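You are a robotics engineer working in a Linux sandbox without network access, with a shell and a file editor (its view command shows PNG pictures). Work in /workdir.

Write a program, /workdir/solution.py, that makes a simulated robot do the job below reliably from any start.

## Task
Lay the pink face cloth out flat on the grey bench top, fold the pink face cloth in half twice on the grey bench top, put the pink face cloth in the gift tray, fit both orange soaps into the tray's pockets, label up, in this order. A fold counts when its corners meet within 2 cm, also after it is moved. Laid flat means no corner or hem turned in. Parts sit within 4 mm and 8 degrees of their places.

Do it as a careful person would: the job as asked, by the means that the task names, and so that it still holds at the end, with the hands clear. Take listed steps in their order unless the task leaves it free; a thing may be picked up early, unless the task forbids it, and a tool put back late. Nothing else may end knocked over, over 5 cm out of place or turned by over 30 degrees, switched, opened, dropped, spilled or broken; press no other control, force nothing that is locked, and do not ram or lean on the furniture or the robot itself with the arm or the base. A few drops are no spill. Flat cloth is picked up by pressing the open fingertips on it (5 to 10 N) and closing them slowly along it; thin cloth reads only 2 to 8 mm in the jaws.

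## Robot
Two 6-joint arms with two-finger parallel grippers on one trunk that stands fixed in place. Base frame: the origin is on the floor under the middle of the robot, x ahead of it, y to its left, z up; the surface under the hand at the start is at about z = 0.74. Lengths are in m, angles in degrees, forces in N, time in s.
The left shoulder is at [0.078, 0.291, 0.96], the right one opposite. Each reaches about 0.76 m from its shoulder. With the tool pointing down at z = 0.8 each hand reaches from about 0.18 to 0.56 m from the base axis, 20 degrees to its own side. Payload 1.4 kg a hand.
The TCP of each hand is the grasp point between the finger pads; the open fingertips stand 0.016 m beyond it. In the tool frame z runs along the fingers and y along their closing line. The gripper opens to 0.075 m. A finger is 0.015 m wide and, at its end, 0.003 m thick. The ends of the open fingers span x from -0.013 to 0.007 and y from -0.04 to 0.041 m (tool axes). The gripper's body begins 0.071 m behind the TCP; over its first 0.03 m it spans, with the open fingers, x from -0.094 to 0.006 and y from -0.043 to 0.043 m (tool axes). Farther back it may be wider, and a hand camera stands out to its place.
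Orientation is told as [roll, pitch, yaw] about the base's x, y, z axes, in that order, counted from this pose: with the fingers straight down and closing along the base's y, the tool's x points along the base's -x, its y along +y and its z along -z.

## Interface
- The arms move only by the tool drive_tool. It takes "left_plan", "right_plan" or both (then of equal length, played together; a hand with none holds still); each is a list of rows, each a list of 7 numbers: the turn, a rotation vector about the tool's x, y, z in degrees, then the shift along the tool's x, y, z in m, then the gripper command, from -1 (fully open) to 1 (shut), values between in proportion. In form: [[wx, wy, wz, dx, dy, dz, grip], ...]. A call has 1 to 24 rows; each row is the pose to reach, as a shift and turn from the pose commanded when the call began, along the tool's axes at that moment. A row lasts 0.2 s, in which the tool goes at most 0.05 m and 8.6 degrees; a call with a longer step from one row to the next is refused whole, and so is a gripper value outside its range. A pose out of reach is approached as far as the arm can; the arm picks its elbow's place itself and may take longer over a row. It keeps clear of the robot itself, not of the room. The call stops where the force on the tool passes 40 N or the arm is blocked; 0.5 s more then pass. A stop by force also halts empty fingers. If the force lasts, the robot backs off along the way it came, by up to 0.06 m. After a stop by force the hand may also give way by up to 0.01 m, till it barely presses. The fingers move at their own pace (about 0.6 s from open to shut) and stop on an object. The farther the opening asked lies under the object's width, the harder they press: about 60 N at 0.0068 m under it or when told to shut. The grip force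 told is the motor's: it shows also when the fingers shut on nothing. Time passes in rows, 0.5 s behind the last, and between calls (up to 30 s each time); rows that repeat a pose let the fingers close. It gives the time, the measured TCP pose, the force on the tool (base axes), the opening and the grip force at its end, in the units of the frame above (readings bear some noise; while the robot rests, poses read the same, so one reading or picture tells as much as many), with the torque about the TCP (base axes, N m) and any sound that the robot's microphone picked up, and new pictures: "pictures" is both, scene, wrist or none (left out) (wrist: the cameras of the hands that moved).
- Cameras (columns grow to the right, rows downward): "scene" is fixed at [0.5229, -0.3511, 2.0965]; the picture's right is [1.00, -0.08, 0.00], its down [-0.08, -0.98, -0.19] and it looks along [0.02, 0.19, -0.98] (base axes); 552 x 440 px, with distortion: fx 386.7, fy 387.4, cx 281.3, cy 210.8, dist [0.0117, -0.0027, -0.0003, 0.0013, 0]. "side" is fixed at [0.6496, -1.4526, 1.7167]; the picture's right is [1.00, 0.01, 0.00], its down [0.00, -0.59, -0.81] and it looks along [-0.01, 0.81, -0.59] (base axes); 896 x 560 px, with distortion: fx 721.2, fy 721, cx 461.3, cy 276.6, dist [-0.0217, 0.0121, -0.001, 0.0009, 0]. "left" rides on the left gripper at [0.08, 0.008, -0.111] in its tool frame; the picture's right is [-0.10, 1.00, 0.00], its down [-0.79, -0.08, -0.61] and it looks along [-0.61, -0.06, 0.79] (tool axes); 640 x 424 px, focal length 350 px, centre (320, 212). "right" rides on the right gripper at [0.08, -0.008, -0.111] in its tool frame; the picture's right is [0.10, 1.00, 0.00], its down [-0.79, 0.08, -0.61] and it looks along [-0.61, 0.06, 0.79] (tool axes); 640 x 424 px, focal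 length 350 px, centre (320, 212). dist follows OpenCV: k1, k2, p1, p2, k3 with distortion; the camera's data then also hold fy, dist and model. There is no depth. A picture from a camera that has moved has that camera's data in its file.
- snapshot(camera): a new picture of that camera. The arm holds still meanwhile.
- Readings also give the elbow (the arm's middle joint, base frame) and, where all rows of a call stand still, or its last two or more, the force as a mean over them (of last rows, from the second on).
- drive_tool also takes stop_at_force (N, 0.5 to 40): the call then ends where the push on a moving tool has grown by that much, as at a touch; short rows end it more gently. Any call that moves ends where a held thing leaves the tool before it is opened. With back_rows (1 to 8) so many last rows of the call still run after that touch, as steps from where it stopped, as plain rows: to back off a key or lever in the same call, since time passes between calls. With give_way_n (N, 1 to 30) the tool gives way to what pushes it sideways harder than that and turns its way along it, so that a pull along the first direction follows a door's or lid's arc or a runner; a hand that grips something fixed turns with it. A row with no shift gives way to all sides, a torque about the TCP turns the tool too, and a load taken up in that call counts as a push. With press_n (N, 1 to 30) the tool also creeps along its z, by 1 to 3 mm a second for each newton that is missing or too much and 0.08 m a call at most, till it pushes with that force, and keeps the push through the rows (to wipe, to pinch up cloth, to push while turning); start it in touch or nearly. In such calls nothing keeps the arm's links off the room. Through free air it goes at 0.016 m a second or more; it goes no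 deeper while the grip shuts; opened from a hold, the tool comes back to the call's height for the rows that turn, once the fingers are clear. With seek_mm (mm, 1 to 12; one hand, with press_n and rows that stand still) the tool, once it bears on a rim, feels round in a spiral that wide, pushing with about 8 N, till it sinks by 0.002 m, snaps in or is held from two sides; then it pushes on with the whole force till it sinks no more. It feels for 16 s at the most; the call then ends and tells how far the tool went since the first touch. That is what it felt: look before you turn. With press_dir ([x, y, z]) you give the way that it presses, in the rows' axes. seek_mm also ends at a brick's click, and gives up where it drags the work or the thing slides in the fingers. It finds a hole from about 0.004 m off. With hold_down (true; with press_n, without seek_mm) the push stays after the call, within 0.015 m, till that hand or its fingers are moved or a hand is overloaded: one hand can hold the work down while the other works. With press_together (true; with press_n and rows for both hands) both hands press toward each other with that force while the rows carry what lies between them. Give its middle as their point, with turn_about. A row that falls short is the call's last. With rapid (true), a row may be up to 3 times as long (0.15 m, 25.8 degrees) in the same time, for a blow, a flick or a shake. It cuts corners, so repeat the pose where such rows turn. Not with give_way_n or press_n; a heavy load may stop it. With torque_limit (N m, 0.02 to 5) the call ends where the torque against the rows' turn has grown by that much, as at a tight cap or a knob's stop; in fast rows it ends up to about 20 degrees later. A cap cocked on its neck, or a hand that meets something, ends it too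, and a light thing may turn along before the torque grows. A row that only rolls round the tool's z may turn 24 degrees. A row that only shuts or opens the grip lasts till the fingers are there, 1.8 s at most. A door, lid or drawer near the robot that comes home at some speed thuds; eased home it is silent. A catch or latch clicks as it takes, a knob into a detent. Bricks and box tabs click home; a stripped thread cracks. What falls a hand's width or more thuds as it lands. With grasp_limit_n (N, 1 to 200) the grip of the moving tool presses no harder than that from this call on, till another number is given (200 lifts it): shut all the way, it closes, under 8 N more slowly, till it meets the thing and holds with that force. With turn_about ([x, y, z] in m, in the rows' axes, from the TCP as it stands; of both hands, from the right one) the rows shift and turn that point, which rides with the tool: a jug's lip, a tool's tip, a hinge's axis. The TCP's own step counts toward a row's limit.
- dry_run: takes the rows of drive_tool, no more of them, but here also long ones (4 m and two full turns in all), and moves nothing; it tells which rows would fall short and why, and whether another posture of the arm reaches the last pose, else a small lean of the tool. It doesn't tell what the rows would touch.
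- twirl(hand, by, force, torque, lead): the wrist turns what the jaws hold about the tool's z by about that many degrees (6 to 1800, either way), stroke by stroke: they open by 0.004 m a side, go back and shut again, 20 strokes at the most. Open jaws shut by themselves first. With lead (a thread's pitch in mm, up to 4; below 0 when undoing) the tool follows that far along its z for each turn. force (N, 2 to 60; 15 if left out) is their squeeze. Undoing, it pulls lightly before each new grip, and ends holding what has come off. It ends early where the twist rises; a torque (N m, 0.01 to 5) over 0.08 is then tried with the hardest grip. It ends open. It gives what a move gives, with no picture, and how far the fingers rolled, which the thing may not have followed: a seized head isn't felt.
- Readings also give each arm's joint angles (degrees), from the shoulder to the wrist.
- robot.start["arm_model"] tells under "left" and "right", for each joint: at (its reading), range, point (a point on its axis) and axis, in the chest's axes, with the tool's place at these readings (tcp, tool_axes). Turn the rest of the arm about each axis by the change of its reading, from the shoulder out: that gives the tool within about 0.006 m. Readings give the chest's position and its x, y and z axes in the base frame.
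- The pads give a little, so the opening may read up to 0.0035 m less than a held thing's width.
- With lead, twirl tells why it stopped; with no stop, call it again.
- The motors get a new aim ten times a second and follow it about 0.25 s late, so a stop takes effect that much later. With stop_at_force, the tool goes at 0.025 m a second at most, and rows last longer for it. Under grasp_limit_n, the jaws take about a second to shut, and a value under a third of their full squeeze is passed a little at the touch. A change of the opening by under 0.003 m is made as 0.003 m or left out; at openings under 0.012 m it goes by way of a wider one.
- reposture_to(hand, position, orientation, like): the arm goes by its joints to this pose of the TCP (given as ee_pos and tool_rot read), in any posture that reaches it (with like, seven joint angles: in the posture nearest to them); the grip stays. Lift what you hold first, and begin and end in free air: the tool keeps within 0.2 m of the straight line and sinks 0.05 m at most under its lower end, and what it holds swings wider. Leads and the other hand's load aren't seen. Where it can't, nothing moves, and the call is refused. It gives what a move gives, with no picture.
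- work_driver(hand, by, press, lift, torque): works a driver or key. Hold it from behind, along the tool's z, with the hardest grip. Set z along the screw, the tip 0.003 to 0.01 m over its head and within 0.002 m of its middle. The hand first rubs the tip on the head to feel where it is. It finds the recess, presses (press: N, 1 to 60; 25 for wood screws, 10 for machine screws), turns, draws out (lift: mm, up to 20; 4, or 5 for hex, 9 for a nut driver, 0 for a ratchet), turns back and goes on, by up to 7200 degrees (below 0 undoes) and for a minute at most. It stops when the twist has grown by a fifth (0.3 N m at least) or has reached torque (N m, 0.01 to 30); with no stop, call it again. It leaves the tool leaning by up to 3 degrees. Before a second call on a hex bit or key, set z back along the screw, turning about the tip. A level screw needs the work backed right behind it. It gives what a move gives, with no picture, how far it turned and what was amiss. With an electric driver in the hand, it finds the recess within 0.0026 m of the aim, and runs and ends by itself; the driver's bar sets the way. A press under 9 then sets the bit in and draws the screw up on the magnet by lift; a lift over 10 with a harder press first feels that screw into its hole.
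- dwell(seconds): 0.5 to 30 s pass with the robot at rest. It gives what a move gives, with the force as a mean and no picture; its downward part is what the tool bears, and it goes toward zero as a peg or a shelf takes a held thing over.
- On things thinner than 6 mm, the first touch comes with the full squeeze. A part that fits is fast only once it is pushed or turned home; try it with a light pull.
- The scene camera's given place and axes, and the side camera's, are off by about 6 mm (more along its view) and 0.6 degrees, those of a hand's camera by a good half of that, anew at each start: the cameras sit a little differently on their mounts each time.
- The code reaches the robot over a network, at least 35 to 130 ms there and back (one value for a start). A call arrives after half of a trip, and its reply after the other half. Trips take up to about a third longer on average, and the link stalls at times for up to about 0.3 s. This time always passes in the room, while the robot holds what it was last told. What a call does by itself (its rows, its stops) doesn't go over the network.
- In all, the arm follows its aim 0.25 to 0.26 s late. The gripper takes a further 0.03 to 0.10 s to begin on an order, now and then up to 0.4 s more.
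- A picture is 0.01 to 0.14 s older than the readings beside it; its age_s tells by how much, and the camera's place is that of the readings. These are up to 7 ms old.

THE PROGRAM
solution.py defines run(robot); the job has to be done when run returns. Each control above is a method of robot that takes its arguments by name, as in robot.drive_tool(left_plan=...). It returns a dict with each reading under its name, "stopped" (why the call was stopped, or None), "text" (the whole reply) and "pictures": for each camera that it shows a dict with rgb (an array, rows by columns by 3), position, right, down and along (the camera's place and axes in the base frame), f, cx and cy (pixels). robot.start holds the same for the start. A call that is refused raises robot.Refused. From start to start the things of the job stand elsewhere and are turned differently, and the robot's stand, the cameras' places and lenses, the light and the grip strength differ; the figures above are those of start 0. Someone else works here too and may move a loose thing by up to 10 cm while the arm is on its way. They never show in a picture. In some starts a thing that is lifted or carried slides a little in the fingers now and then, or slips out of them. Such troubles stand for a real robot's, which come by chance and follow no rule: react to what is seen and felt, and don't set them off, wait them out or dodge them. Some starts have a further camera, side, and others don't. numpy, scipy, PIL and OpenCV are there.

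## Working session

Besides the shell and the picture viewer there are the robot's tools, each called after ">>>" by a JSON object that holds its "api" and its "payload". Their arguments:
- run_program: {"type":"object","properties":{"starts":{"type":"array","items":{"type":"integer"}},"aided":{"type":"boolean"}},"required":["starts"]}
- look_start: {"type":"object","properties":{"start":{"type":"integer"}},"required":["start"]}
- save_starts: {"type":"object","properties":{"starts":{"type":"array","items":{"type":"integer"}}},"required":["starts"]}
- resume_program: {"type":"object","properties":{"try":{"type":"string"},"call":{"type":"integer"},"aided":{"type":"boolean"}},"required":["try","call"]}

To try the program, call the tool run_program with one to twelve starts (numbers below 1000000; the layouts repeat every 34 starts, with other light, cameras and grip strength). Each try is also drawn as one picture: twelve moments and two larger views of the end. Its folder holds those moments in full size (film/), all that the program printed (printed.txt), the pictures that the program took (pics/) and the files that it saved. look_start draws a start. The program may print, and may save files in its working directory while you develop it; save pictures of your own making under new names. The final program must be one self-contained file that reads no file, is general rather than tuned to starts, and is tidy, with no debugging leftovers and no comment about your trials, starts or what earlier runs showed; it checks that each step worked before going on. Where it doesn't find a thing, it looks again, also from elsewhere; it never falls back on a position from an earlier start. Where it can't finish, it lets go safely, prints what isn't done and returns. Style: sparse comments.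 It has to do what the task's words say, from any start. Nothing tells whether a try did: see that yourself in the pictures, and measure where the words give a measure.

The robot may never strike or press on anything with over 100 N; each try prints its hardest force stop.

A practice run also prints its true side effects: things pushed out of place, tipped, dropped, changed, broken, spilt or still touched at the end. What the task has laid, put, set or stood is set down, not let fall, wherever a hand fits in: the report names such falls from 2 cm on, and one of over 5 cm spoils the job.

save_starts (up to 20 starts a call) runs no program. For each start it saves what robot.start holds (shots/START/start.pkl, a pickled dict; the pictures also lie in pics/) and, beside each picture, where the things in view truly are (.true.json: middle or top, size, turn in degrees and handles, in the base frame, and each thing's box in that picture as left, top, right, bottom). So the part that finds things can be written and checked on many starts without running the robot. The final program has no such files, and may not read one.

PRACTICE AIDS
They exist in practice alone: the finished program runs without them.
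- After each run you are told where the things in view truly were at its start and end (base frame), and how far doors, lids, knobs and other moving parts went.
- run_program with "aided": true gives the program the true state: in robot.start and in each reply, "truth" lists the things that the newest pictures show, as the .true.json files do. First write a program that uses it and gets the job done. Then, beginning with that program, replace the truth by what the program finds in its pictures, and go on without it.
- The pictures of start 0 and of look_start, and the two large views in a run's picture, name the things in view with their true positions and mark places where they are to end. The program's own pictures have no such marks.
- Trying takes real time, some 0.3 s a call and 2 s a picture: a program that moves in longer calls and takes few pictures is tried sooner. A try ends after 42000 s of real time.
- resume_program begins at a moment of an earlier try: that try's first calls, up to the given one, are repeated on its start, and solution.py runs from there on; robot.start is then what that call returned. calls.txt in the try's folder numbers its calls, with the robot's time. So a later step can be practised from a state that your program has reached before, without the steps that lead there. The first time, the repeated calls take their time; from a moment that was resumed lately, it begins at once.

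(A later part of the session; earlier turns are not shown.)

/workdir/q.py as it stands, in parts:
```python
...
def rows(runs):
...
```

View /workdir/v/m0.png

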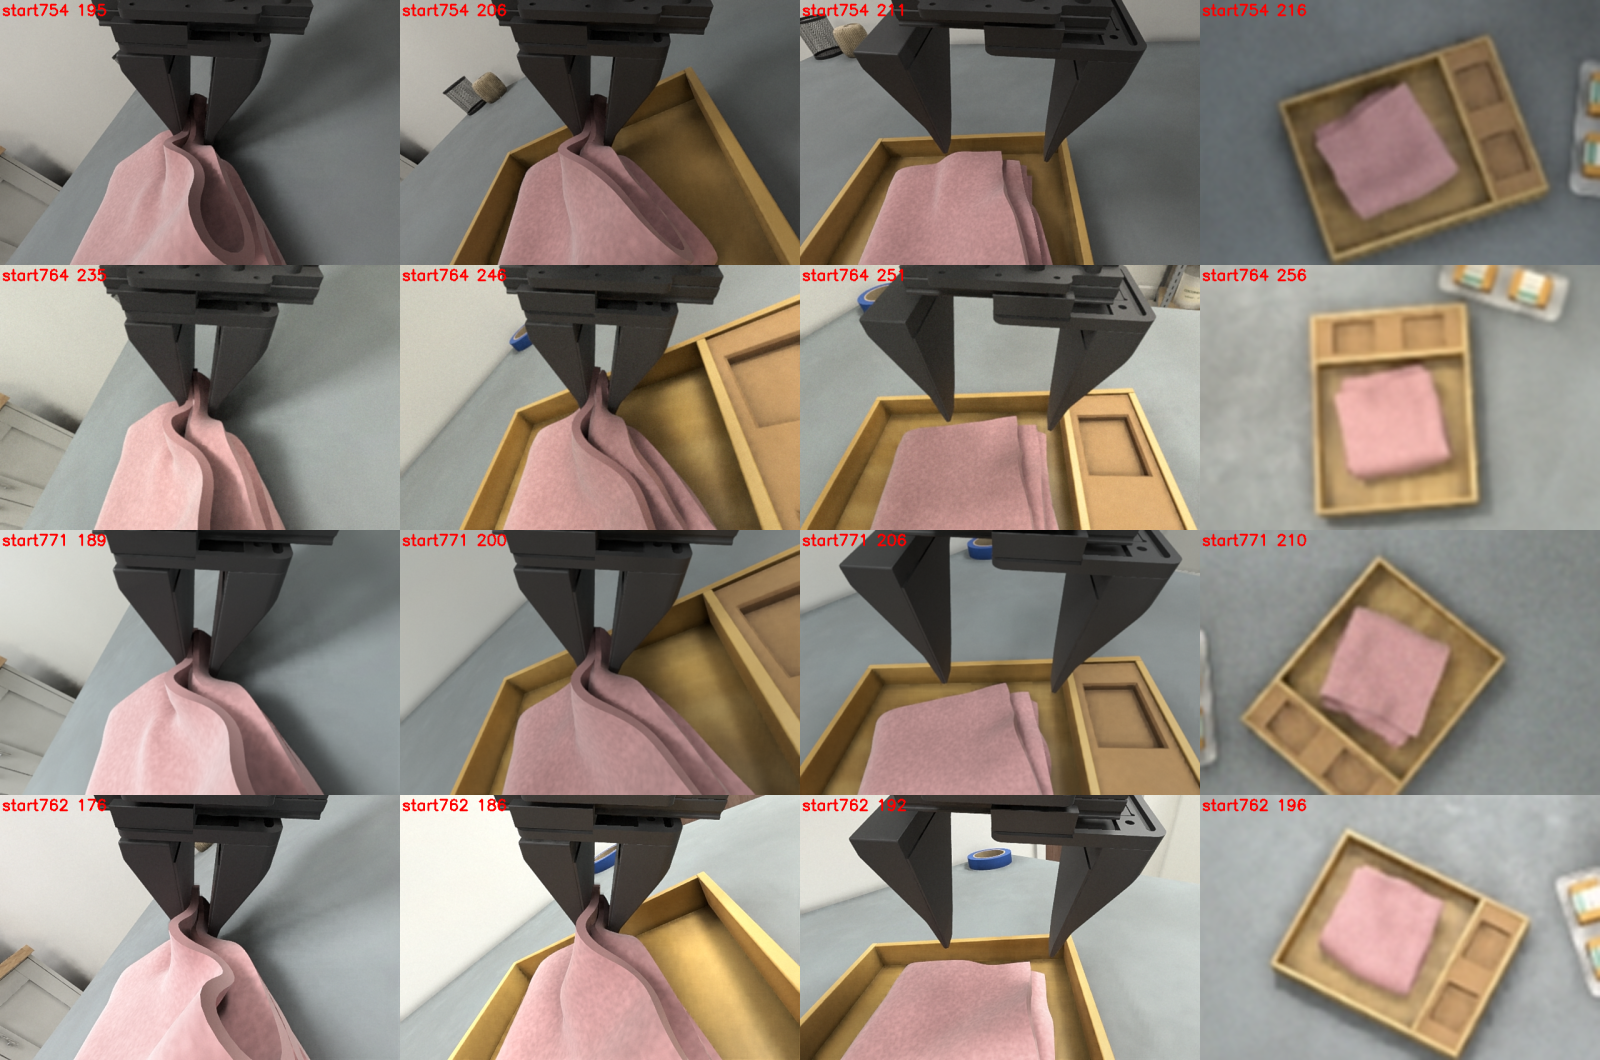

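```bash
cd /workdir; ls -lt src/x*.py | awk '{print $8,$9}' | tr '\n' ' '; echo; for n in 20 21 22 23 25 26 27; do echo "=== x$n"; cat src/x$n.py | cut -c1-210; done | head -330
```

```text
07:04 src/x47.py 06:45 src/x46.py 06:45 src/x43d.py 06:08 src/x45.py 05:56 src/x44.py 05:25 src/x43.py 04:50 src/x42.py 04:28 src/x41.py 03:51 src/x40.py 03:05 src/x39.py 01:38 src/x38.py 00:15 src/x37.py 23:02 src/x36.py 23:02 src/x35.py 21:52 src/x34.py 21:10 src/x33.py 19:26 src/x32.py 18:21 src/x31.py 17:42 src/x30.py 16:32 src/x29.py 13:17 src/x28.py 10:44 src/x27.py 10:44 src/x14.py 09:13 src/x15.py 04:36 src/x26.py 03:27 src/x25.py 02:42 src/x24.py 02:29 src/x23.py 01:48 src/x22.py 01:13 src/x21.py 00:57 src/x20.py 00:22 src/x19.py 21:20 src/x17.py 19:57 src/x18.py 19:06 src/x16.py 15:40 src/x13.py 14:09 src/x12.py 13:55 src/x11.py 11:51 src/x10.py 10:24 src/x9.py 
=== x20

def jpinch(job, shape, spots, width, profile, push, layers=1):
    rig=job.rig; self=job
    if not job.hover(shape, spots, width, layers): return False
    def close(hands, widths, lift=0.0, rock=0.0, **options):
        paths = self.paths({h: [s.stop(w, lift + 0.001, rock) for w in widths] for h, s in spots.items()})
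        return rig.move({h: paths[h] for h in hands}, **options)
    def touch(rock, finger, **options):
        close(spots, [width], 0.0 if finger else 0.003 * layers - 0.001, rock, step=0.008)
        close(spots, [width], 0.0, rock, push=VAR['feel'], hold=2, **options)
        return {h: s.pads(rig.pose(h), width)[finger][2] for h, s in spots.items()}
    bench, clear = touch(0.007, 1), 0.004 + 0.005 * layers
    close(spots, [width], clear, -0.005, step=0.012)
    cloth = touch(-0.005, 0, pictures='wrist'); g={}
    for h,s in spots.items():
        g[h]=VAR['d']+self.gauge(h, shape, s, layers)@s.inward
        s.trim = np.clip(cloth[h] - bench[h] - s.step - VAR['bias'][layers], -0.005, 0.005) / width
    log('G',{h:round(x*1000) for h,x in g.items()})
    for k in range(len(profile(0.025))):
        ways={h:[s.stop(w,0.001,0.0 if not a else -max(w,0.016)*math.sin(math.radians(a))-s.step) for w,a in profile(g[h])[k]] for h,s in spots.items()}
        rig.move(self.paths(ways),push=push,hold=1,pictures='wrist'); dev_show(rig,list(spots),f'ph{k}')
    return True
def main(robot):
    dev_reply(robot.start); defaults()
    rig=Rig(robot); dev_resync(rig); job=Cloth(rig)
    def J(delta,ang):
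        def f(g):
            c=g+0.002-delta
            return [[(w,0) for w in np.linspace(g+0.012,c,4)],[(c,a) for a in np.linspace(0,ang,6)[1:]],[(c-0.004,ang),(c-0.008,ang)],[(0.013,ang*0.6),(0.013,ang*0.3),(0.013,0),(0.0012,0),(0.0012,0),(0.0012,0)]
        return f
    def K(delta,ang):
        def f(g):
            c=g+0.002-delta
            return [[(w,0) for w in np.linspace(g+0.012,c,4)],[(c,ang/4),(c-0.0035,ang/2),(c-0.0035,ang*0.75),(c-0.007,ang)],[(0.013,ang*0.6)],[(0.013,ang*0.3),(0.013,0),(0.0012,0),(0.0012,0),(0.0012,0)]]
        return f
    for site,d,prof in ((0,0.028,J(0.003,32)),(0.08,0.028,K(0.002,28)),(0.19,0.028,J(0.005,36))):
        o=job.look(); q,u,v=job.frame_of(o); VAR['d']=d; spots={}
        for hand,corner in zip(HANDS,q):
            s=SIGN[hand]
            if site==0: at,yaw,inw,mark=corner-s*0.022*v+d*u,bearing(-s*v),u,corner
            else: at,yaw,inw=corner+site*u-s*d*v,bearing(u),-s*v; mark=corner+site*u
            R=job.steady(hand,(at,yaw,0),least=14 if site==0 else 0)[0]
            spots[hand]=Spot(at,mark,R,inw,0.003)
        log('SITE',site)
        if jpinch(job,q,spots,d+0.012,prof,6.0):
            job.carry({h:[s.stop(0.003,0.02)[:2]+(None,s.stop(0.003,0)[3])] for h,s in spots.items()},hold=1,pictures='wrist')
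            job.carry({h:[s.stop(0.003,0.004)[:2]+(None,s.stop(0.003,0)[3])] for h,s in spots.items()})
            job.carry({h:[s.stop(w,0.003,-0.3*w) for w in (0.014,0.03,0.045)]+[s.stop(0.045,0.03,-0.01)] for h,s in spots.items()},hold=1,pictures='wrist')
        job.let_go(HANDS)
    job.look()
=== x21

def corners_now():
    return np.array(TRUTH['pink face cloth']['own_corners'])[VAR['order']]
def trial_lay(self, shape, marks, ends, turns, way, height, layers, low=False):
    rig=self.rig; u,v=VAR['uv']; idx={'left':3,'right':2} if layers==1 else {'left':2}
    for h in ends: self.sight(h, shape, marks[h], 0.022, 0.06, EDGE[layers] + 0.001)
    oc0=corners_now(); r=lambda a: np.round(np.asarray(a)*1000).astype(int).tolist()
    for name,T in VAR['trials'][layers]:
        log('TRIAL',name); start=corners_now(); out=[]
        for x,z in T:
            d=corners_now()-oc0
            self.carry({h:[(xy+d[idx[h],:2]-x/1000*way,z/1000)] for h,xy in ends.items()},turns,0.02,hold=1,pictures='wrist')
            oc=corners_now(); top={'left':0,'right':1}
            log('  AT',x,z,*[f"{h[0]}: slide {r((oc[idx[h],:2]-start[idx[h],:2])@way)} gap {r((oc[top[h],:2]-oc[idx[h],:2])@way)} tip {r((tips(*rig.pose(h))[:2]-oc[idx[h],:2])@way)}" for h in ends])
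        if name!=VAR['trials'][layers][-1][0]:
            d=corners_now()-oc0
            self.carry({h:[(xy+d[idx[h],:2]-x/1000*way,z/1000) for x,z in ((25,50),(90,90),(150,70),(175,45),(140,85),(105,95))] for h,xy in ends.items()},turns,0.03,hold=1,pictures='wrist')
    d=corners_now()-oc0
    pins = {h: Spot(xy+d[idx[h],:2] - 0.003 * way, None, tool(yaw_of(turns[h]), math.degrees(math.asin(-turns[h][2, 0]))), -way) for h, xy in ends.items()}
    low=0.008 if layers==1 else 0.013
    self.carry({h: [s.stop(0.006, low)[:2] + (None, s.R)] for h, s in pins.items()}, None, 0.008, hold=1, pictures='wrist')
    self.unroll(pins, low, 0.04 + 0.006 * layers, lambda w: -0.3 * w)
def main(robot):
    dev_reply(robot.start); defaults()
    rig=Rig(robot); dev_resync(rig); job=Cloth(rig); Cloth.lay_on=trial_lay
    VAR['trials']={2:[('T1',[(70,90),(50,80),(35,68),(25,55),(12,35),(0,18)]),('T2',[(70,95),(40,90),(20,75),(10,55),(5,35),(0,18)]),('T3',[(65,70),(40,62),(25,60),(10,58),(8,40),(0,18)])],
                   1:[('T1',[(70,90),(50,75),(35,58),(24,42),(12,26),(0,12)]),('T2',[(70,95),(40,85),(20,65),(10,45),(5,26),(0,12)]),('T3',[(65,60),(40,52),(25,50),(10,48),(8,30),(0,12)])]}
    o=job.look(); q,u,v=job.frame_of(o)
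    if o.area>0.8*CLOTH**2:
        job.first_fold(o); job.look(); dev_state('fold1',u,v)
    else:
        VAR['pairs']=P=true_pairs(u,v); VAR['order']=[P['left'][0],P['right'][0],P['right'][1],P['left'][1]]; dev_state('fold1',u,v)
        job.second_fold(o); job.look(); dev_state('fold2',u,v)
=== x22

def ridge_stow(self, outline, to_tray=True, ku=0.045, kv=0.062, angle=0, push=9.0, limit=20):
    rig, hand = self.rig, 'right'
    quad, u, v = self.frame_of(outline); centre=quad.mean(0)
    at = quad[2] - ku*u + kv*v; yaw=bearing(u)+angle
    bed=points_of(self.tray, BED)[:2]; azimuth=bearing(bed-base_of(hand)[:2])
    spin = min((wrap(bearing(self.tray[1][:,0])-bearing(u),90)+k for k in (-90,0,90)), key=lambda a: abs(wrap(yaw+a-azimuth-15))) if to_tray else 0
    Q=rz(math.radians(spin))[:2,:2]; end=bed+Q@(at-centre) if to_tray else at
    turns=self.steady(hand,(at,yaw,0),(end,yaw+spin,0)); log('turns',spin,turns and turns[0][2,0])
    seen=None
    if to_tray:
        rig.travel({hand: self.paths({hand:[(end,0.1)]},{hand:turns[1]})[hand][0][:2]}, SPAN, hold=1, pictures='wrist')
        shift = np.r_[self.shift[hand], 0]
        seen = sight_tray(rig.hand_view(hand), (self.tray[0] + shift, self.tray[1])); log('  tray', None if seen is None else (seen[0] - self.tray[0] - shift) * 1000)
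    spot=Spot(at,centre,turns[0]); spot.radius=0.06
    if not self.hover(outline.points,{hand:spot},SPAN,4): return log('no hover')
    if seen is not None: end=points_of(seen,BED)[:2]-self.shift[hand]+Q@(at-centre)
    def go(xy,R,stops,**o):
        self.carry({hand:[(xy,*s) for s in stops]},{hand:R},o.pop('step',0.01),**o); dev_state('step',u,v) if 'pictures' in o else 0
    go(at,turns[0],[(0.014,)]); go(at,turns[0],[(0.012,)],push=push,hold=2,pictures='wrist')
    go(at,turns[0],[(0.012,w) for w in np.linspace(SPAN,0.045,7)],push=push,hold=1,pictures='wrist')
    go(at,turns[0],[(0.012,w) for w in np.linspace(0.045,0.012,8)],push=push,hold=3,pictures='wrist',grasp_limit_n=limit)
    go(at,turns[0],[(0.05,),(0.1,)],step=0.015,hold=1,pictures='wrist'); dev_side(rig)
    if to_tray: self.carry({hand:[(end,0.1)]},{hand:turns[1]},0.025,hold=1,pictures='wrist'); dev_side(rig)
    u,v=Q@u,Q@v; z=0.005*to_tray
    go(end,turns[1],[(0.04+z,),(0.016+z,)],hold=1,pictures='wrist')
    go(end,turns[1],[(0.012+z,)],push=push*0.6,hold=1)
    go(end,turns[1],[(0.012+z,w) for w in np.linspace(rig.width(hand),SPAN,12)],push=push*0.6,hold=2,pictures='wrist')
    go(end,turns[1],[(0.03+z,),(0.06,)],hold=1,pictures='wrist')
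    self.let_go([hand]); o=self.look(); dev_state('stow',u,v); log('off centre',o.centre-bed,'area',o.area/CLOTH**2); dev_side(rig)
    return o,u,v
def main(robot):
    dev_reply(robot.start); defaults()
    rig=Rig(robot); dev_resync(rig); job=Cloth(rig)
    o=job.look(); q,u,v=job.frame_of(o)
    oc=np.array(TRUTH['pink face cloth']['own_corners']); A,B,C,D=np.argsort(oc[:,2]); VAR['pairs']=dict(left=(C,D),right=(B,A)); dev_state('fold2',u,v)
    o,u,v=ridge_stow(job,o)
    q=o.quad(); c=q[np.argmax(q@(u-v))]
    views(job,{'right':(c,v)},u,v,'tray',(40,))
=== x23

def near_stow(self, outline):
    log('STOW')
    rig, hand = self.rig, 'right'
    quad, u, v = self.frame_of(outline)
    bite = VAR['d3']
    at = quad[1] + VAR['s3'] * unit(quad[0] - quad[1]) + bite * u
    azimuth = bearing(self.tray[0] - base_of(hand)) - 30

    def landing(tray, at):
        trail, overhang = heading(azimuth + wrap(bearing(tray[1][:, 0]) - azimuth, 90)), quad.mean(0) - at
        return points_of(tray, BED)[:2] - (overhang @ u + VAR['back3']) * trail - (overhang @ v) * left_of(trail), trail

    end, trail = landing(self.tray, at)
    poses = (at, bearing(v), 0), (at - 0.03 * u, bearing(v), -8), (at, bearing(v), -44), (end, bearing(trail) + 90, -VAR['out3'])
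    turns = self.steady(hand, *poses, least=VAR['least3']) or self.steady(hand, *poses[:3])
    if not turns:
        raise Failed('the folded cloth is out of reach')
    log('  pitch', round(math.degrees(math.asin(-turns[0][2, 0]))), 'trail', bearing(trail))
    spot = Spot(at, quad[1] + 0.02 * v, turns[0], u, VAR['step3'])
    leant = turn_of(-math.radians(VAR['out3']) * np.r_[v, 0]) @ spot.R

    def down(tray, stops):
        end, trail = landing(tray, spot.at)
        return ({hand: [(end + x * trail, *rest) for x, *rest in stops]},
                {hand: rz(math.radians(bearing(trail) - bearing(u))) @ leant})

    rig.travel({hand: self.paths(*down(self.tray, [(0.02, 0.1)]))[hand][0][:2]}, 0.06, hold=1, pictures='wrist')
    shift = np.r_[self.shift[hand], 0]
    seen = sight_tray(rig.hand_view(hand), (self.tray[0] + shift, self.tray[1]))
    log('  tray', None if seen is None else (seen[0] - self.tray[0] - shift) * 1000); DBG.clear()
    if self.pinch(quad, {hand: spot}, min(bite + 0.022, SPAN), 4, True, push=VAR['push3']):
        tray = self.tray if seen is None else (seen[0] - np.r_[self.shift[hand], 0], seen[1])
        rig.stay([hand], pictures='wrist')
        dev_gaps('held', u, v)
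        if (self.carry({hand: [(spot.at + 0.005 * u, 0.05, None, spot.stop(0, 0)[3]), (spot.at + 0.025 * u, 0.1), (spot.at + 0.02 * u, 0.15)]},
                       {hand: leant}, pictures='wrist') and not dev_gaps('up', u, v)
                and self.carry(*down(tray, [(VAR['down'][0][0], 0.15)]), 0.025, hold=1, pictures='wrist')):
            dev_side(rig)
            end, trail = landing(tray, spot.at); VAR['uv'] = trail, left_of(trail); dev_gaps('over', *VAR['uv'])
            for stop in VAR['down'][1:]:
                self.carry(*down(tray, [stop]), 0.014, hold=1, pictures='wrist'); dev_gaps('down', *VAR['uv'])
            pin = Spot(end, None, rz(math.radians(bearing(trail) - bearing(u))) @ spot.R, trail, VAR['unstep3'])
            pin.trim, width = spot.trim, bite + 0.016
            self.carry({hand: [pin.stop(0.011, VAR['low3'] + 0.007)[:2] + (None, pin.stop(0.011, 0)[3])]}, None, 0.008, hold=1, pictures='wrist')
            dev_gaps('low', *VAR['uv']); dev_show(rig, hand, 'low')
            self.unroll({hand: pin}, VAR['low3'], width, lambda w: 0.0, VAR['unpush'])
    self.let_go([hand], 0.05)
def main(robot):
    dev_reply(robot.start); defaults()
    VAR.update(d3=0.045, s3=0.055, out3=42, least3=0, back3=0.0, unstep3=0.012, low3=0.008, down=[(0.06,0.15),(0.055,0.105),(0.035,0.07),(0.012,0.046),(0.002,0.032)])
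    rig=Rig(robot); dev_resync(rig); job=Cloth(rig)
    o=job.look(); q,u,v=job.frame_of(o)
    oc=np.array(TRUTH['pink face cloth']['own_corners']); A,B,C,D=np.argsort(oc[:,2]); VAR['pairs']=dict(left=(C,D),right=(B,A)); VAR['order']=[C,B,A,D]; dev_state('fold2',u,v)
    near_stow(job,o); o=job.look(); dev_state('stow',*VAR['uv']); log('off centre',np.array(VAR['uv'])@(o.centre-points_of(job.tray,BED)[:2]),'area',o.area/CLOTH**2); dev_side(rig)
=== x25

def flip_stow(self, outline):
    log('STOW')
    rig, hand = self.rig, 'right'
    quad, u, v = self.frame_of(outline)
    bite = VAR['d3']
    at = quad[2] + VAR['s3'] * unit(quad[1] - quad[2]) + bite * v
    azimuth = bearing(self.tray[0] - base_of(hand)) - 55

    def landing(tray, at):
        trail, overhang = heading(azimuth + wrap(bearing(tray[1][:, 0]) - azimuth, 90)), quad.mean(0) - at
        return points_of(tray, BED)[:2] - (overhang @ v + VAR['back3']) * trail - (overhang @ u) * left_of(trail), trail

    end, trail = landing(self.tray, at)
    poses = (at, bearing(u), 0), (at - 0.025 * v, bearing(u), 8), (at, bearing(u), 44), (end, bearing(trail) + 90, -VAR['out3'])
    turns = self.steady(hand, *poses) or self.steady(hand, *poses[:3])
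    if not turns:
        raise Failed('the folded cloth is out of reach')
    log('  pitch', round(math.degrees(math.asin(-turns[0][2, 0]))), 'trail', bearing(trail))
    spot = Spot(at, quad[2] - 0.03 * u, turns[0], v, VAR['step3'])
    leant = turn_of(-math.radians(VAR['out3']) * np.r_[u, 0]) @ spot.R

    def down(tray, stops):
        end, trail = landing(tray, spot.at)
        return ({hand: [(end + x * trail, *rest) for x, *rest in stops]},
                {hand: rz(math.radians(bearing(trail) - bearing(-v))) @ leant})

    rig.travel({hand: self.paths(*down(self.tray, [(0.02, 0.1)]))[hand][0][:2]}, 0.06, hold=1, pictures='wrist')
    shift = np.r_[self.shift[hand], 0]
    seen = sight_tray(rig.hand_view(hand), (self.tray[0] + shift, self.tray[1]))
    log('  tray', None if seen is None else (seen[0] - self.tray[0] - shift) * 1000); DBG.clear()
    if self.pinch(quad, {hand: spot}, min(bite + 0.018, SPAN), 4, True, push=VAR['push3']):
        tray = self.tray if seen is None else (seen[0] - np.r_[self.shift[hand], 0], seen[1])
        rig.stay([hand], pictures='wrist')
        dev_gaps('held', u, v)
        if (self.carry({hand: [(spot.at + 0.01 * v, 0.05, None, spot.stop(0, 0)[3]), (spot.at + 0.04 * v, 0.1), (spot.at + 0.05 * v, 0.15)]},
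                       {hand: spot.R}, pictures='wrist') and not dev_gaps('up', u, v)
                and self.carry(*down(tray, [(VAR['down'][0][0], 0.15)]), 0.025, hold=1, pictures='wrist')):
            end, trail = landing(tray, spot.at); VAR['uv'] = left_of(trail), trail; dev_gaps('over', *VAR['uv'])
            for stop in VAR['down'][1:]:
                self.carry(*down(tray, [stop]), 0.014, hold=1, pictures='wrist'); dev_gaps('down', *VAR['uv'])
            pin = Spot(end, None, rz(math.radians(bearing(trail) - bearing(-v))) @ spot.R, trail, VAR['unstep3'])
            for ws,z,dx in VAR['open']:
                pin.at=end-dx*trail
                self.carry({hand:[pin.stop(w,z) for w in ws]},None,0.01,hold=1,pictures='wrist'); dev_gaps('open', *VAR['uv'])
    self.let_go([hand], 0.05)
def main(robot):
    dev_reply(robot.start); defaults()
    VAR.update(d3=0.04, s3=0.04, out3=40, back3=0.005, unstep3=0.007, down=[(0.075,0.15),(0.06,0.1),(0.035,0.068),(0.012,0.042),(0.0,0.024)],
       open=[([0.016,0.022],0.018,0),([0.03,0.038,0.046],0.018,0),([0.046],0.02,0.012),([0.03],0.03,0.03),([0.03],0.06,0.035)])
    rig=Rig(robot); dev_resync(rig); job=Cloth(rig)
    o=job.look(); q,u,v=job.frame_of(o)
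    oc=np.array(TRUTH['pink face cloth']['own_corners']); A,B,C,D=np.argsort(oc[:,2]); VAR['pairs']=dict(left=(C,D),right=(B,A)); VAR['order']=[C,B,A,D]; dev_state('fold2',u,v)
    flip_stow(job,o); o=job.look(); dev_state('stow',*VAR['uv']); log('off centre',np.array(VAR['uv'])@(o.centre-points_of(job.tray,BED)[:2]),'area',o.area/CLOTH**2); dev_side(rig)
=== x26

def swivel(self, outline):
    rig, hand = self.rig, 'left'
    quad, u, v = self.frame_of(outline)
    centre = quad.mean(0)
    at, yaw, spin = centre + 0.012 * u, bearing(u) - 65, 90 - bearing(u)
    to = self.place(0.07, (centre - self.near) @ left_of(self.ahead)) + 0.012 * left_of(self.ahead)
    turns = self.steady(hand, (at, yaw, 0), (to, yaw + spin, 0))
    spot = Spot(at, centre, turns[0]); spot.radius = 0.06
    if self.hover(quad, {hand: spot}, 0.055, 4):
        self.carry({hand: [(at, 0.012)]}, {hand: turns[0]}, 0.01)
        self.carry({hand: [(at, 0.009)]}, {hand: turns[0]}, push=VAR['pushs'], hold=1, pictures='wrist'); dev_state('pressed',u,v)
        self.carry({hand: [(to, 0.009)]}, {hand: turns[1]}, 0.01, push=VAR['pushs'], hold=1, pictures='wrist')
        self.carry({hand: [(to, 0.009), (to, 0.04)]}, {hand: turns[1]}, 0.015)
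    self.let_go([hand])
def spine_stow(self, outline):
    log('STOW')
    rig, hand = self.rig, 'right'
    quad, u, v = self.frame_of(outline)
    bite = VAR['d3']
    edge = quad[0] + VAR['s3'] * unit(quad[1] - quad[0]); at = edge + bite * u
    azimuth = bearing(self.tray[0] - base_of(hand)) - 30

    def landing(tray, at):
        trail, overhang = heading(azimuth + wrap(bearing(tray[1][:, 0]) - azimuth, 90)), quad.mean(0) - at
        return points_of(tray, BED)[:2] - (overhang @ u + VAR['back3']) * trail - (overhang @ v) * left_of(trail), trail

    end, trail = landing(self.tray, at)
    poses = (at, bearing(v), 0), (at - 0.03 * u, bearing(v), -8), (at, bearing(v), -40), (end, bearing(trail) + 90, -40)
    turns = self.steady(hand, *poses, least=0) or self.steady(hand, *poses[:3])
    if not turns:
        raise Failed('the folded cloth is out of reach')
    log('  pitch', round(math.degrees(math.asin(-turns[0][2, 0]))), 'trail', bearing(trail))
    spot = Spot(at, edge, turns[0], u, VAR['step3']); spot.radius = 0.05; VAR['most'] = 0.64

    def down(tray, stops):
        end, trail = landing(tray, spot.at)
        return ({hand: [(end + x * trail, *rest) for x, *rest in stops]},
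                {hand: rz(math.radians(bearing(trail) - bearing(u))) @ spot.stop(0, 0)[3]})

    rig.travel({hand: self.paths(*down(self.tray, [(0.02, 0.1)]))[hand][0][:2]}, 0.06, hold=1, pictures='wrist')
    shift = np.r_[self.shift[hand], 0]
    seen = sight_tray(rig.hand_view(hand), (self.tray[0] + shift, self.tray[1]))
    log('  tray', None if seen is None else (seen[0] - self.tray[0] - shift) * 1000); DBG.clear()
    if self.pinch(quad, {hand: spot}, min(bite + 0.026, SPAN), 4, True, push=VAR['push3']):
        tray = self.tray if seen is None else (seen[0] - np.r_[self.shift[hand], 0], seen[1])
        rig.stay([hand], pictures='wrist')
        dev_gaps('held', u, v)
        if (self.carry({hand: [(spot.at + 0.005 * u, 0.05), (spot.at + 0.03 * u, 0.11), (spot.at + 0.04 * u, 0.175)]},
                       {hand: spot.stop(0, 0)[3]}, pictures='wrist') and not dev_gaps('up', u, v)
                and self.carry(*down(tray, [(VAR['down'][0][0], 0.175)]), 0.025, hold=1, pictures='wrist')):
            end, trail = landing(tray, spot.at); VAR['uv'] = trail, left_of(trail); dev_gaps('over', *VAR['uv'])
            for stop in VAR['down']:
                self.carry(*down(tray, [stop]), 0.014, pictures='wrist'); dev_gaps('down', *VAR['uv'])
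            pin = Spot(end, None, rz(math.radians(bearing(trail) - bearing(u))) @ spot.R, trail, VAR['unstep3'])
            pin.trim, width = spot.trim, bite + 0.01
            dev_show(rig, hand, 'low')
            self.unroll({hand: pin}, VAR['low3'], width, lambda w: 0.0, VAR['unpush'])
    self.let_go([hand], 0.05)
def main(robot):
    dev_reply(robot.start); defaults()
    VAR.update(d3=0.04, s3=0.055, back3=0.0, unstep3=0.01, low3=0.01, pushs=5.0, down=[(0.155,0.14),(0.11,0.128),(0.075,0.11),(0.045,0.085),(0.02,0.055),(0.0,0.022)])
    rig=Rig(robot); dev_resync(rig); job=Cloth(rig)
    o=job.look(); q,u,v=job.frame_of(o)
    oc=np.array(TRUTH['pink face cloth']['own_corners']); A,B,C,D=np.argsort(oc[:,2]); VAR['pairs']=dict(left=(C,D),right=(B,A)); VAR['order']=[C,B,A,D]; dev_state('fold2',v*-1,u)
    swivel(job,o); o=job.look(); q,u,v=job.frame_of(o); dev_state('swivel',u,v); log('frame',bearing(u),q.mean(0))
    spine_stow(job,o); o=job.look(); dev_state('stow',*VAR['uv']); log('off centre',np.array(VAR['uv'])@(o.centre-points_of(job.tray,BED)[:2]),'area',o.area/CLOTH**2); dev_side(rig)
=== x27
STARTS=[0,1,6,7,11,13,14,16,17,20,21,23]
def view(job,tag,xy,way,slopes,hands):
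    for slope in slopes:
        for h in hands:
            for off in (0,-15,15):
                g=job.outlook(h,xy,heading(bearing(way)+off),slope,0.16)
                if g and job.rig.travel({h:(g[0]+0.04*UP,g[1])},SPAN,then={h:[(*g,None)]},hold=1,pictures='wrist'):
                    dev_view(job,tag,h,xy,way); job.rig.rise([h],0.1); return h
    log('  no view',tag)
def main(robot):
    dev_reply(robot.start); n=which(robot); i=STARTS.index(n) if n in STARTS else 0; defaults()
    V=dict(travel=[0.1,0.115][i%2],end3=[0.012,0.02][i//2%2],attempts=8); VAR.update(V); log('VAR',V)
    rig=Rig(robot); job=Cloth(rig)
    for _ in range(2):
        VAR['pairs']=None
        o=job.spread(); q,u,v=job.frame_of(o)
        job.first_fold(o); o=job.look()
        if o.area<0.58*CLOTH**2: break
    else: return
    q,u,v=job.frame_of(o); dev_state('fold1',u,v)
    for k in range(3):
        job.second_fold(o,0.0058 if k<2 else 0.003); o=job.look(); dev_state('fold2',u,v)
        if o.area<0.45*CLOTH**2: break
    if o.area>0.37*CLOTH**2: return
    q,u,v=job.frame_of(o)
```

```bash
cd /workdir; python3 - <<'E'
from q import rows,np
for runs in (['056'],['057'],['058'],['062'],['063'],['068'],['074']):
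  R=[c for c in rows(runs) if 'stow' in c and 'fold2' in c]
  if not R: continue
  d=np.array([c['stow']-c['fold2'] for c in R]); k=np.argsort(d[:,4])
  print(runs); 
  for n,j in (('B',0),('C',2),('D',4),('Dy',5)): print('  ',n.ljust(2),' '.join(f'{int(x):4d}' for x in d[k,j]))
E
cat src/x42.py | cut -c1-220; ls runs | cut -c1-3 | uniq -c | tail -22 | tr '\n' ' '
```

```text
['056']
   B   -22   -5   -6   -4   -6    0    1    0   -3   -5    6   11
   C   -26   -6   -8   -3   -5   -4    7   -3   -7   -5    4    5
   D   -25   -7   -7   -5   -4   -3   -2   -1    1    1    3    7
   Dy  -17   -4   -3   -7  -10   -7   -5   -4   -5   -4   -9   -9
['057']
   B   -21   -1   -4    4   -2   -1    0    7    5   12    1    2
   C   -30    2   -9   -3   -5   -3   -1   -1    1    6    0    3
   D   -30  -10   -7   -4   -3    1    1    3    5    5    6    7
   Dy   -3   -5   -1   -2   -8  -11  -10   -8   -7   -9   -9  -11
['058']
   B    -1   -9    0    1    2   -1    2    3    2   -2    6
   C   -11  -15   -4   -5   -4   -2    0   -2    2   -1    5
   D   -16  -15   -7   -6   -6   -4    1    2    3    6    9
   Dy   -7   -4   -6  -10   -2  -12   -8  -14  -11  -21  -15
['062']
   B    10   -8    0    0    2   -7   17    1    3    3    8
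   C   -13  -12   -7   -3   -7   -9   10   -6   -2   -6    8
   D   -16  -16  -13  -12  -11  -10   -8   -5   -1    3   13
   Dy  -15   -4   -3  -11   -8   -9  -22  -16   -2   -9  -10
['063']
   B  -110  -90  -81  -74   12    9   14   21   19   21   26   16
   C  -115  -93  -76  -65   12   10   11   14   13   16   18   19
   D  -128  -98  -87  -67   -3    4    5    7    9   10   13   15
   Dy   66   53   45   31  -36  -30  -39  -38  -23  -27  -22  -32
['068']
   B     2   -2   -1   -3    7   -3    5    5    6    9    5    8
   C    -2   -6   -5    0    3   -3    3    1    2    4    6    9
   D    -7   -6   -3    0    1    1    4    4    5   12   14   14
   Dy  -10  -14  -11  -16   -4  -12  -12   -8   -8   -7  -14  -15
['074']
   B     0    3   -2    8   -2    1    1    0   -2   -1    6   10
   C    -5   -1    0   -4   -3   -4    1    0    5    7    7   17
   D   -10   -1    1    1    2    3    3    5    9   11   13   19
   Dy    3   -5   -9   -4   -7   -9   -7   -6  -11  -11   -9   -8
def turn(self, outline):
    log('TURN')
    hand = 'right'; quad, u, v = self.frame_of(outline, self.spine)
    at, to = quad.mean(0), self.place(0.09, -0.07)
    turns = self.steady(hand, (at, bearing(u), 0), (to, bearing(self.ahead), 0))
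    R = {hand: turns[0]}
    if (self.hover(quad, {hand: Spot(at, at, turns[0])}, 0.06, 4, 0.07)
            and self.carry({hand: [(at, 0.012)]}, R, 0.01)
            and self.carry({hand: [(at, 0.009)]}, R, push=5.0, hold=1)):
        p = pitch_of(turns[0])
        self.carry({hand: [(at + f * (to - at), 0.009, None, tool(bearing(u) + f * wrap(bearing(self.ahead) - bearing(u)), p)) for f in np.arange(1, 19) / 18]}, None, 0.01, push=5.0, hold=1)
        self.spine = self.ahead
def cycle(self, outline, V):
    log('STOW'); log('VARIANT', V)
    rig, hand, bite = self.rig, 'right', V['bite']
    quad, u, v = self.frame_of(outline, self.spine)
    at = quad[1] + V['inset'] * unit(quad[2] - quad[1]) + bite * v
    w = left_of(self.ahead); home = self.place(0.02 + V['inset'], -0.138 + bite); yaw = bearing(v) - 90
    turns = self.steady(hand, (at - 0.025 * v, yaw, 8), (at, yaw, 40), (home + 0.06 * w + 0.075 * self.ahead, 0, 40), (home, 0, 35), (home - 0.025 * w, 0, 10), least=VAR['least'])
    if not turns: return self.slide(quad, self.place(0.08, -0.06))
    R = tool(yaw, pitch_of(turns[0])); log('  plans', [(0, round(pitch_of(R)), 0)])
    spot = Spot(at, quad[1] + 0.02 * u, R, v, V.get('step', 0.012))
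    if not self.pinch(quad, {hand: spot}, min(bite + 0.018, 0.074), 4, True, 8.0): return
    rig.stay([hand], pictures='wrist'); dev_state('held', u, v)
    if rig.width(hand) < 0.005:
        log('NOTE thin', rig.width(hand)); return self.unroll({hand: spot}, 0.013, bite + 0.012)
    end = Spot(home, None, tool(0, pitch_of(R)), w, 0.008, spot.trim)
    def down(*stops, **options):
        return self.carry({hand: [(end.at + x * w - y * left_of(w), self.floor[hand] + z, None, end.stop(0, 0, 0.004 * (z > 0.03))[3]) for x, y, z in stops]}, **options)
    self.carry({hand: [(spot.at + x * v, z) for x, z in ((0.005, 0.045), (0.025, 0.095), (0.03, 0.18))]}, {hand: spot.stop(0, 0)[3]})
    D = [(x, y * V.get('k', 1), z) for x, y, z in DESCENT]
    down(D[0], step=0.025, hold=1)
    down(*D[1:5], step=0.012)
    down(*D[5:], step=0.01, hold=1, pictures='wrist'); dev_state('down', self.ahead, w)
    self.unroll({hand: end}, V.get('level', 0.013), min(bite + 0.012, 0.074), draw=V.get('draw', 0.0))
    rig.stay([hand], pictures='wrist')
    self.spine = self.ahead
real_run=run
def run(robot):
    dev_reply(robot.start); VAR['cap']=CAP
    key=int(abs(robot.start['pictures']['scene']['position'][0])*1e4)
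    VAR['least']=(6,12,16)[key//7%3]
    Soaps.fill=lambda self:None
    def put_in(self, outline):
        if not outline.is_folded(0.5,0.5): return outline
        VAR['cap']=1e9
        outline = self.attempt(turn, self, outline)
        _, u, v = self.frame_of(outline, self.spine); log('  turned', round(bearing(u)), outline.centre)
        dev_state('fold2', u, v)
        for i in range(N):
            if not 0.2 < outline.area / CLOTH ** 2 < 0.34 or NOW[0] > 400: break
            k=(i+key)%len(VARIANTS)
            outline = self.attempt(cycle, self, outline, dict(VARIANTS[k],k0=k))
            _, u, v = self.frame_of(outline, self.spine)
            dev_state('stow', u, v); log('BED area', round(outline.area / CLOTH ** 2, 3), round(bearing(u)), outline.centre)
        raise TimeoutError
    Cloth.put_in=put_in
    try: real_run(robot)
    except TimeoutError: pass
    except Exception: log('  | EXC',traceback.format_exc()[-600:])
    log('END',NOW[0])
CAP=240; N=5
VARIANTS=[dict(inset=0.03,bite=0.05), dict(inset=0.04,bite=0.05,k=0.8), dict(inset=0.034,bite=0.042,k=0.9)]
     12 053      12 054       1 055      12 056      12 057      12 058       1 059      12 060      12 061      12 062      12 063       1 064       1 065       1 066       1 067      12 068       1 069       1 070       1 071       1 072       1 073      12 074 
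```

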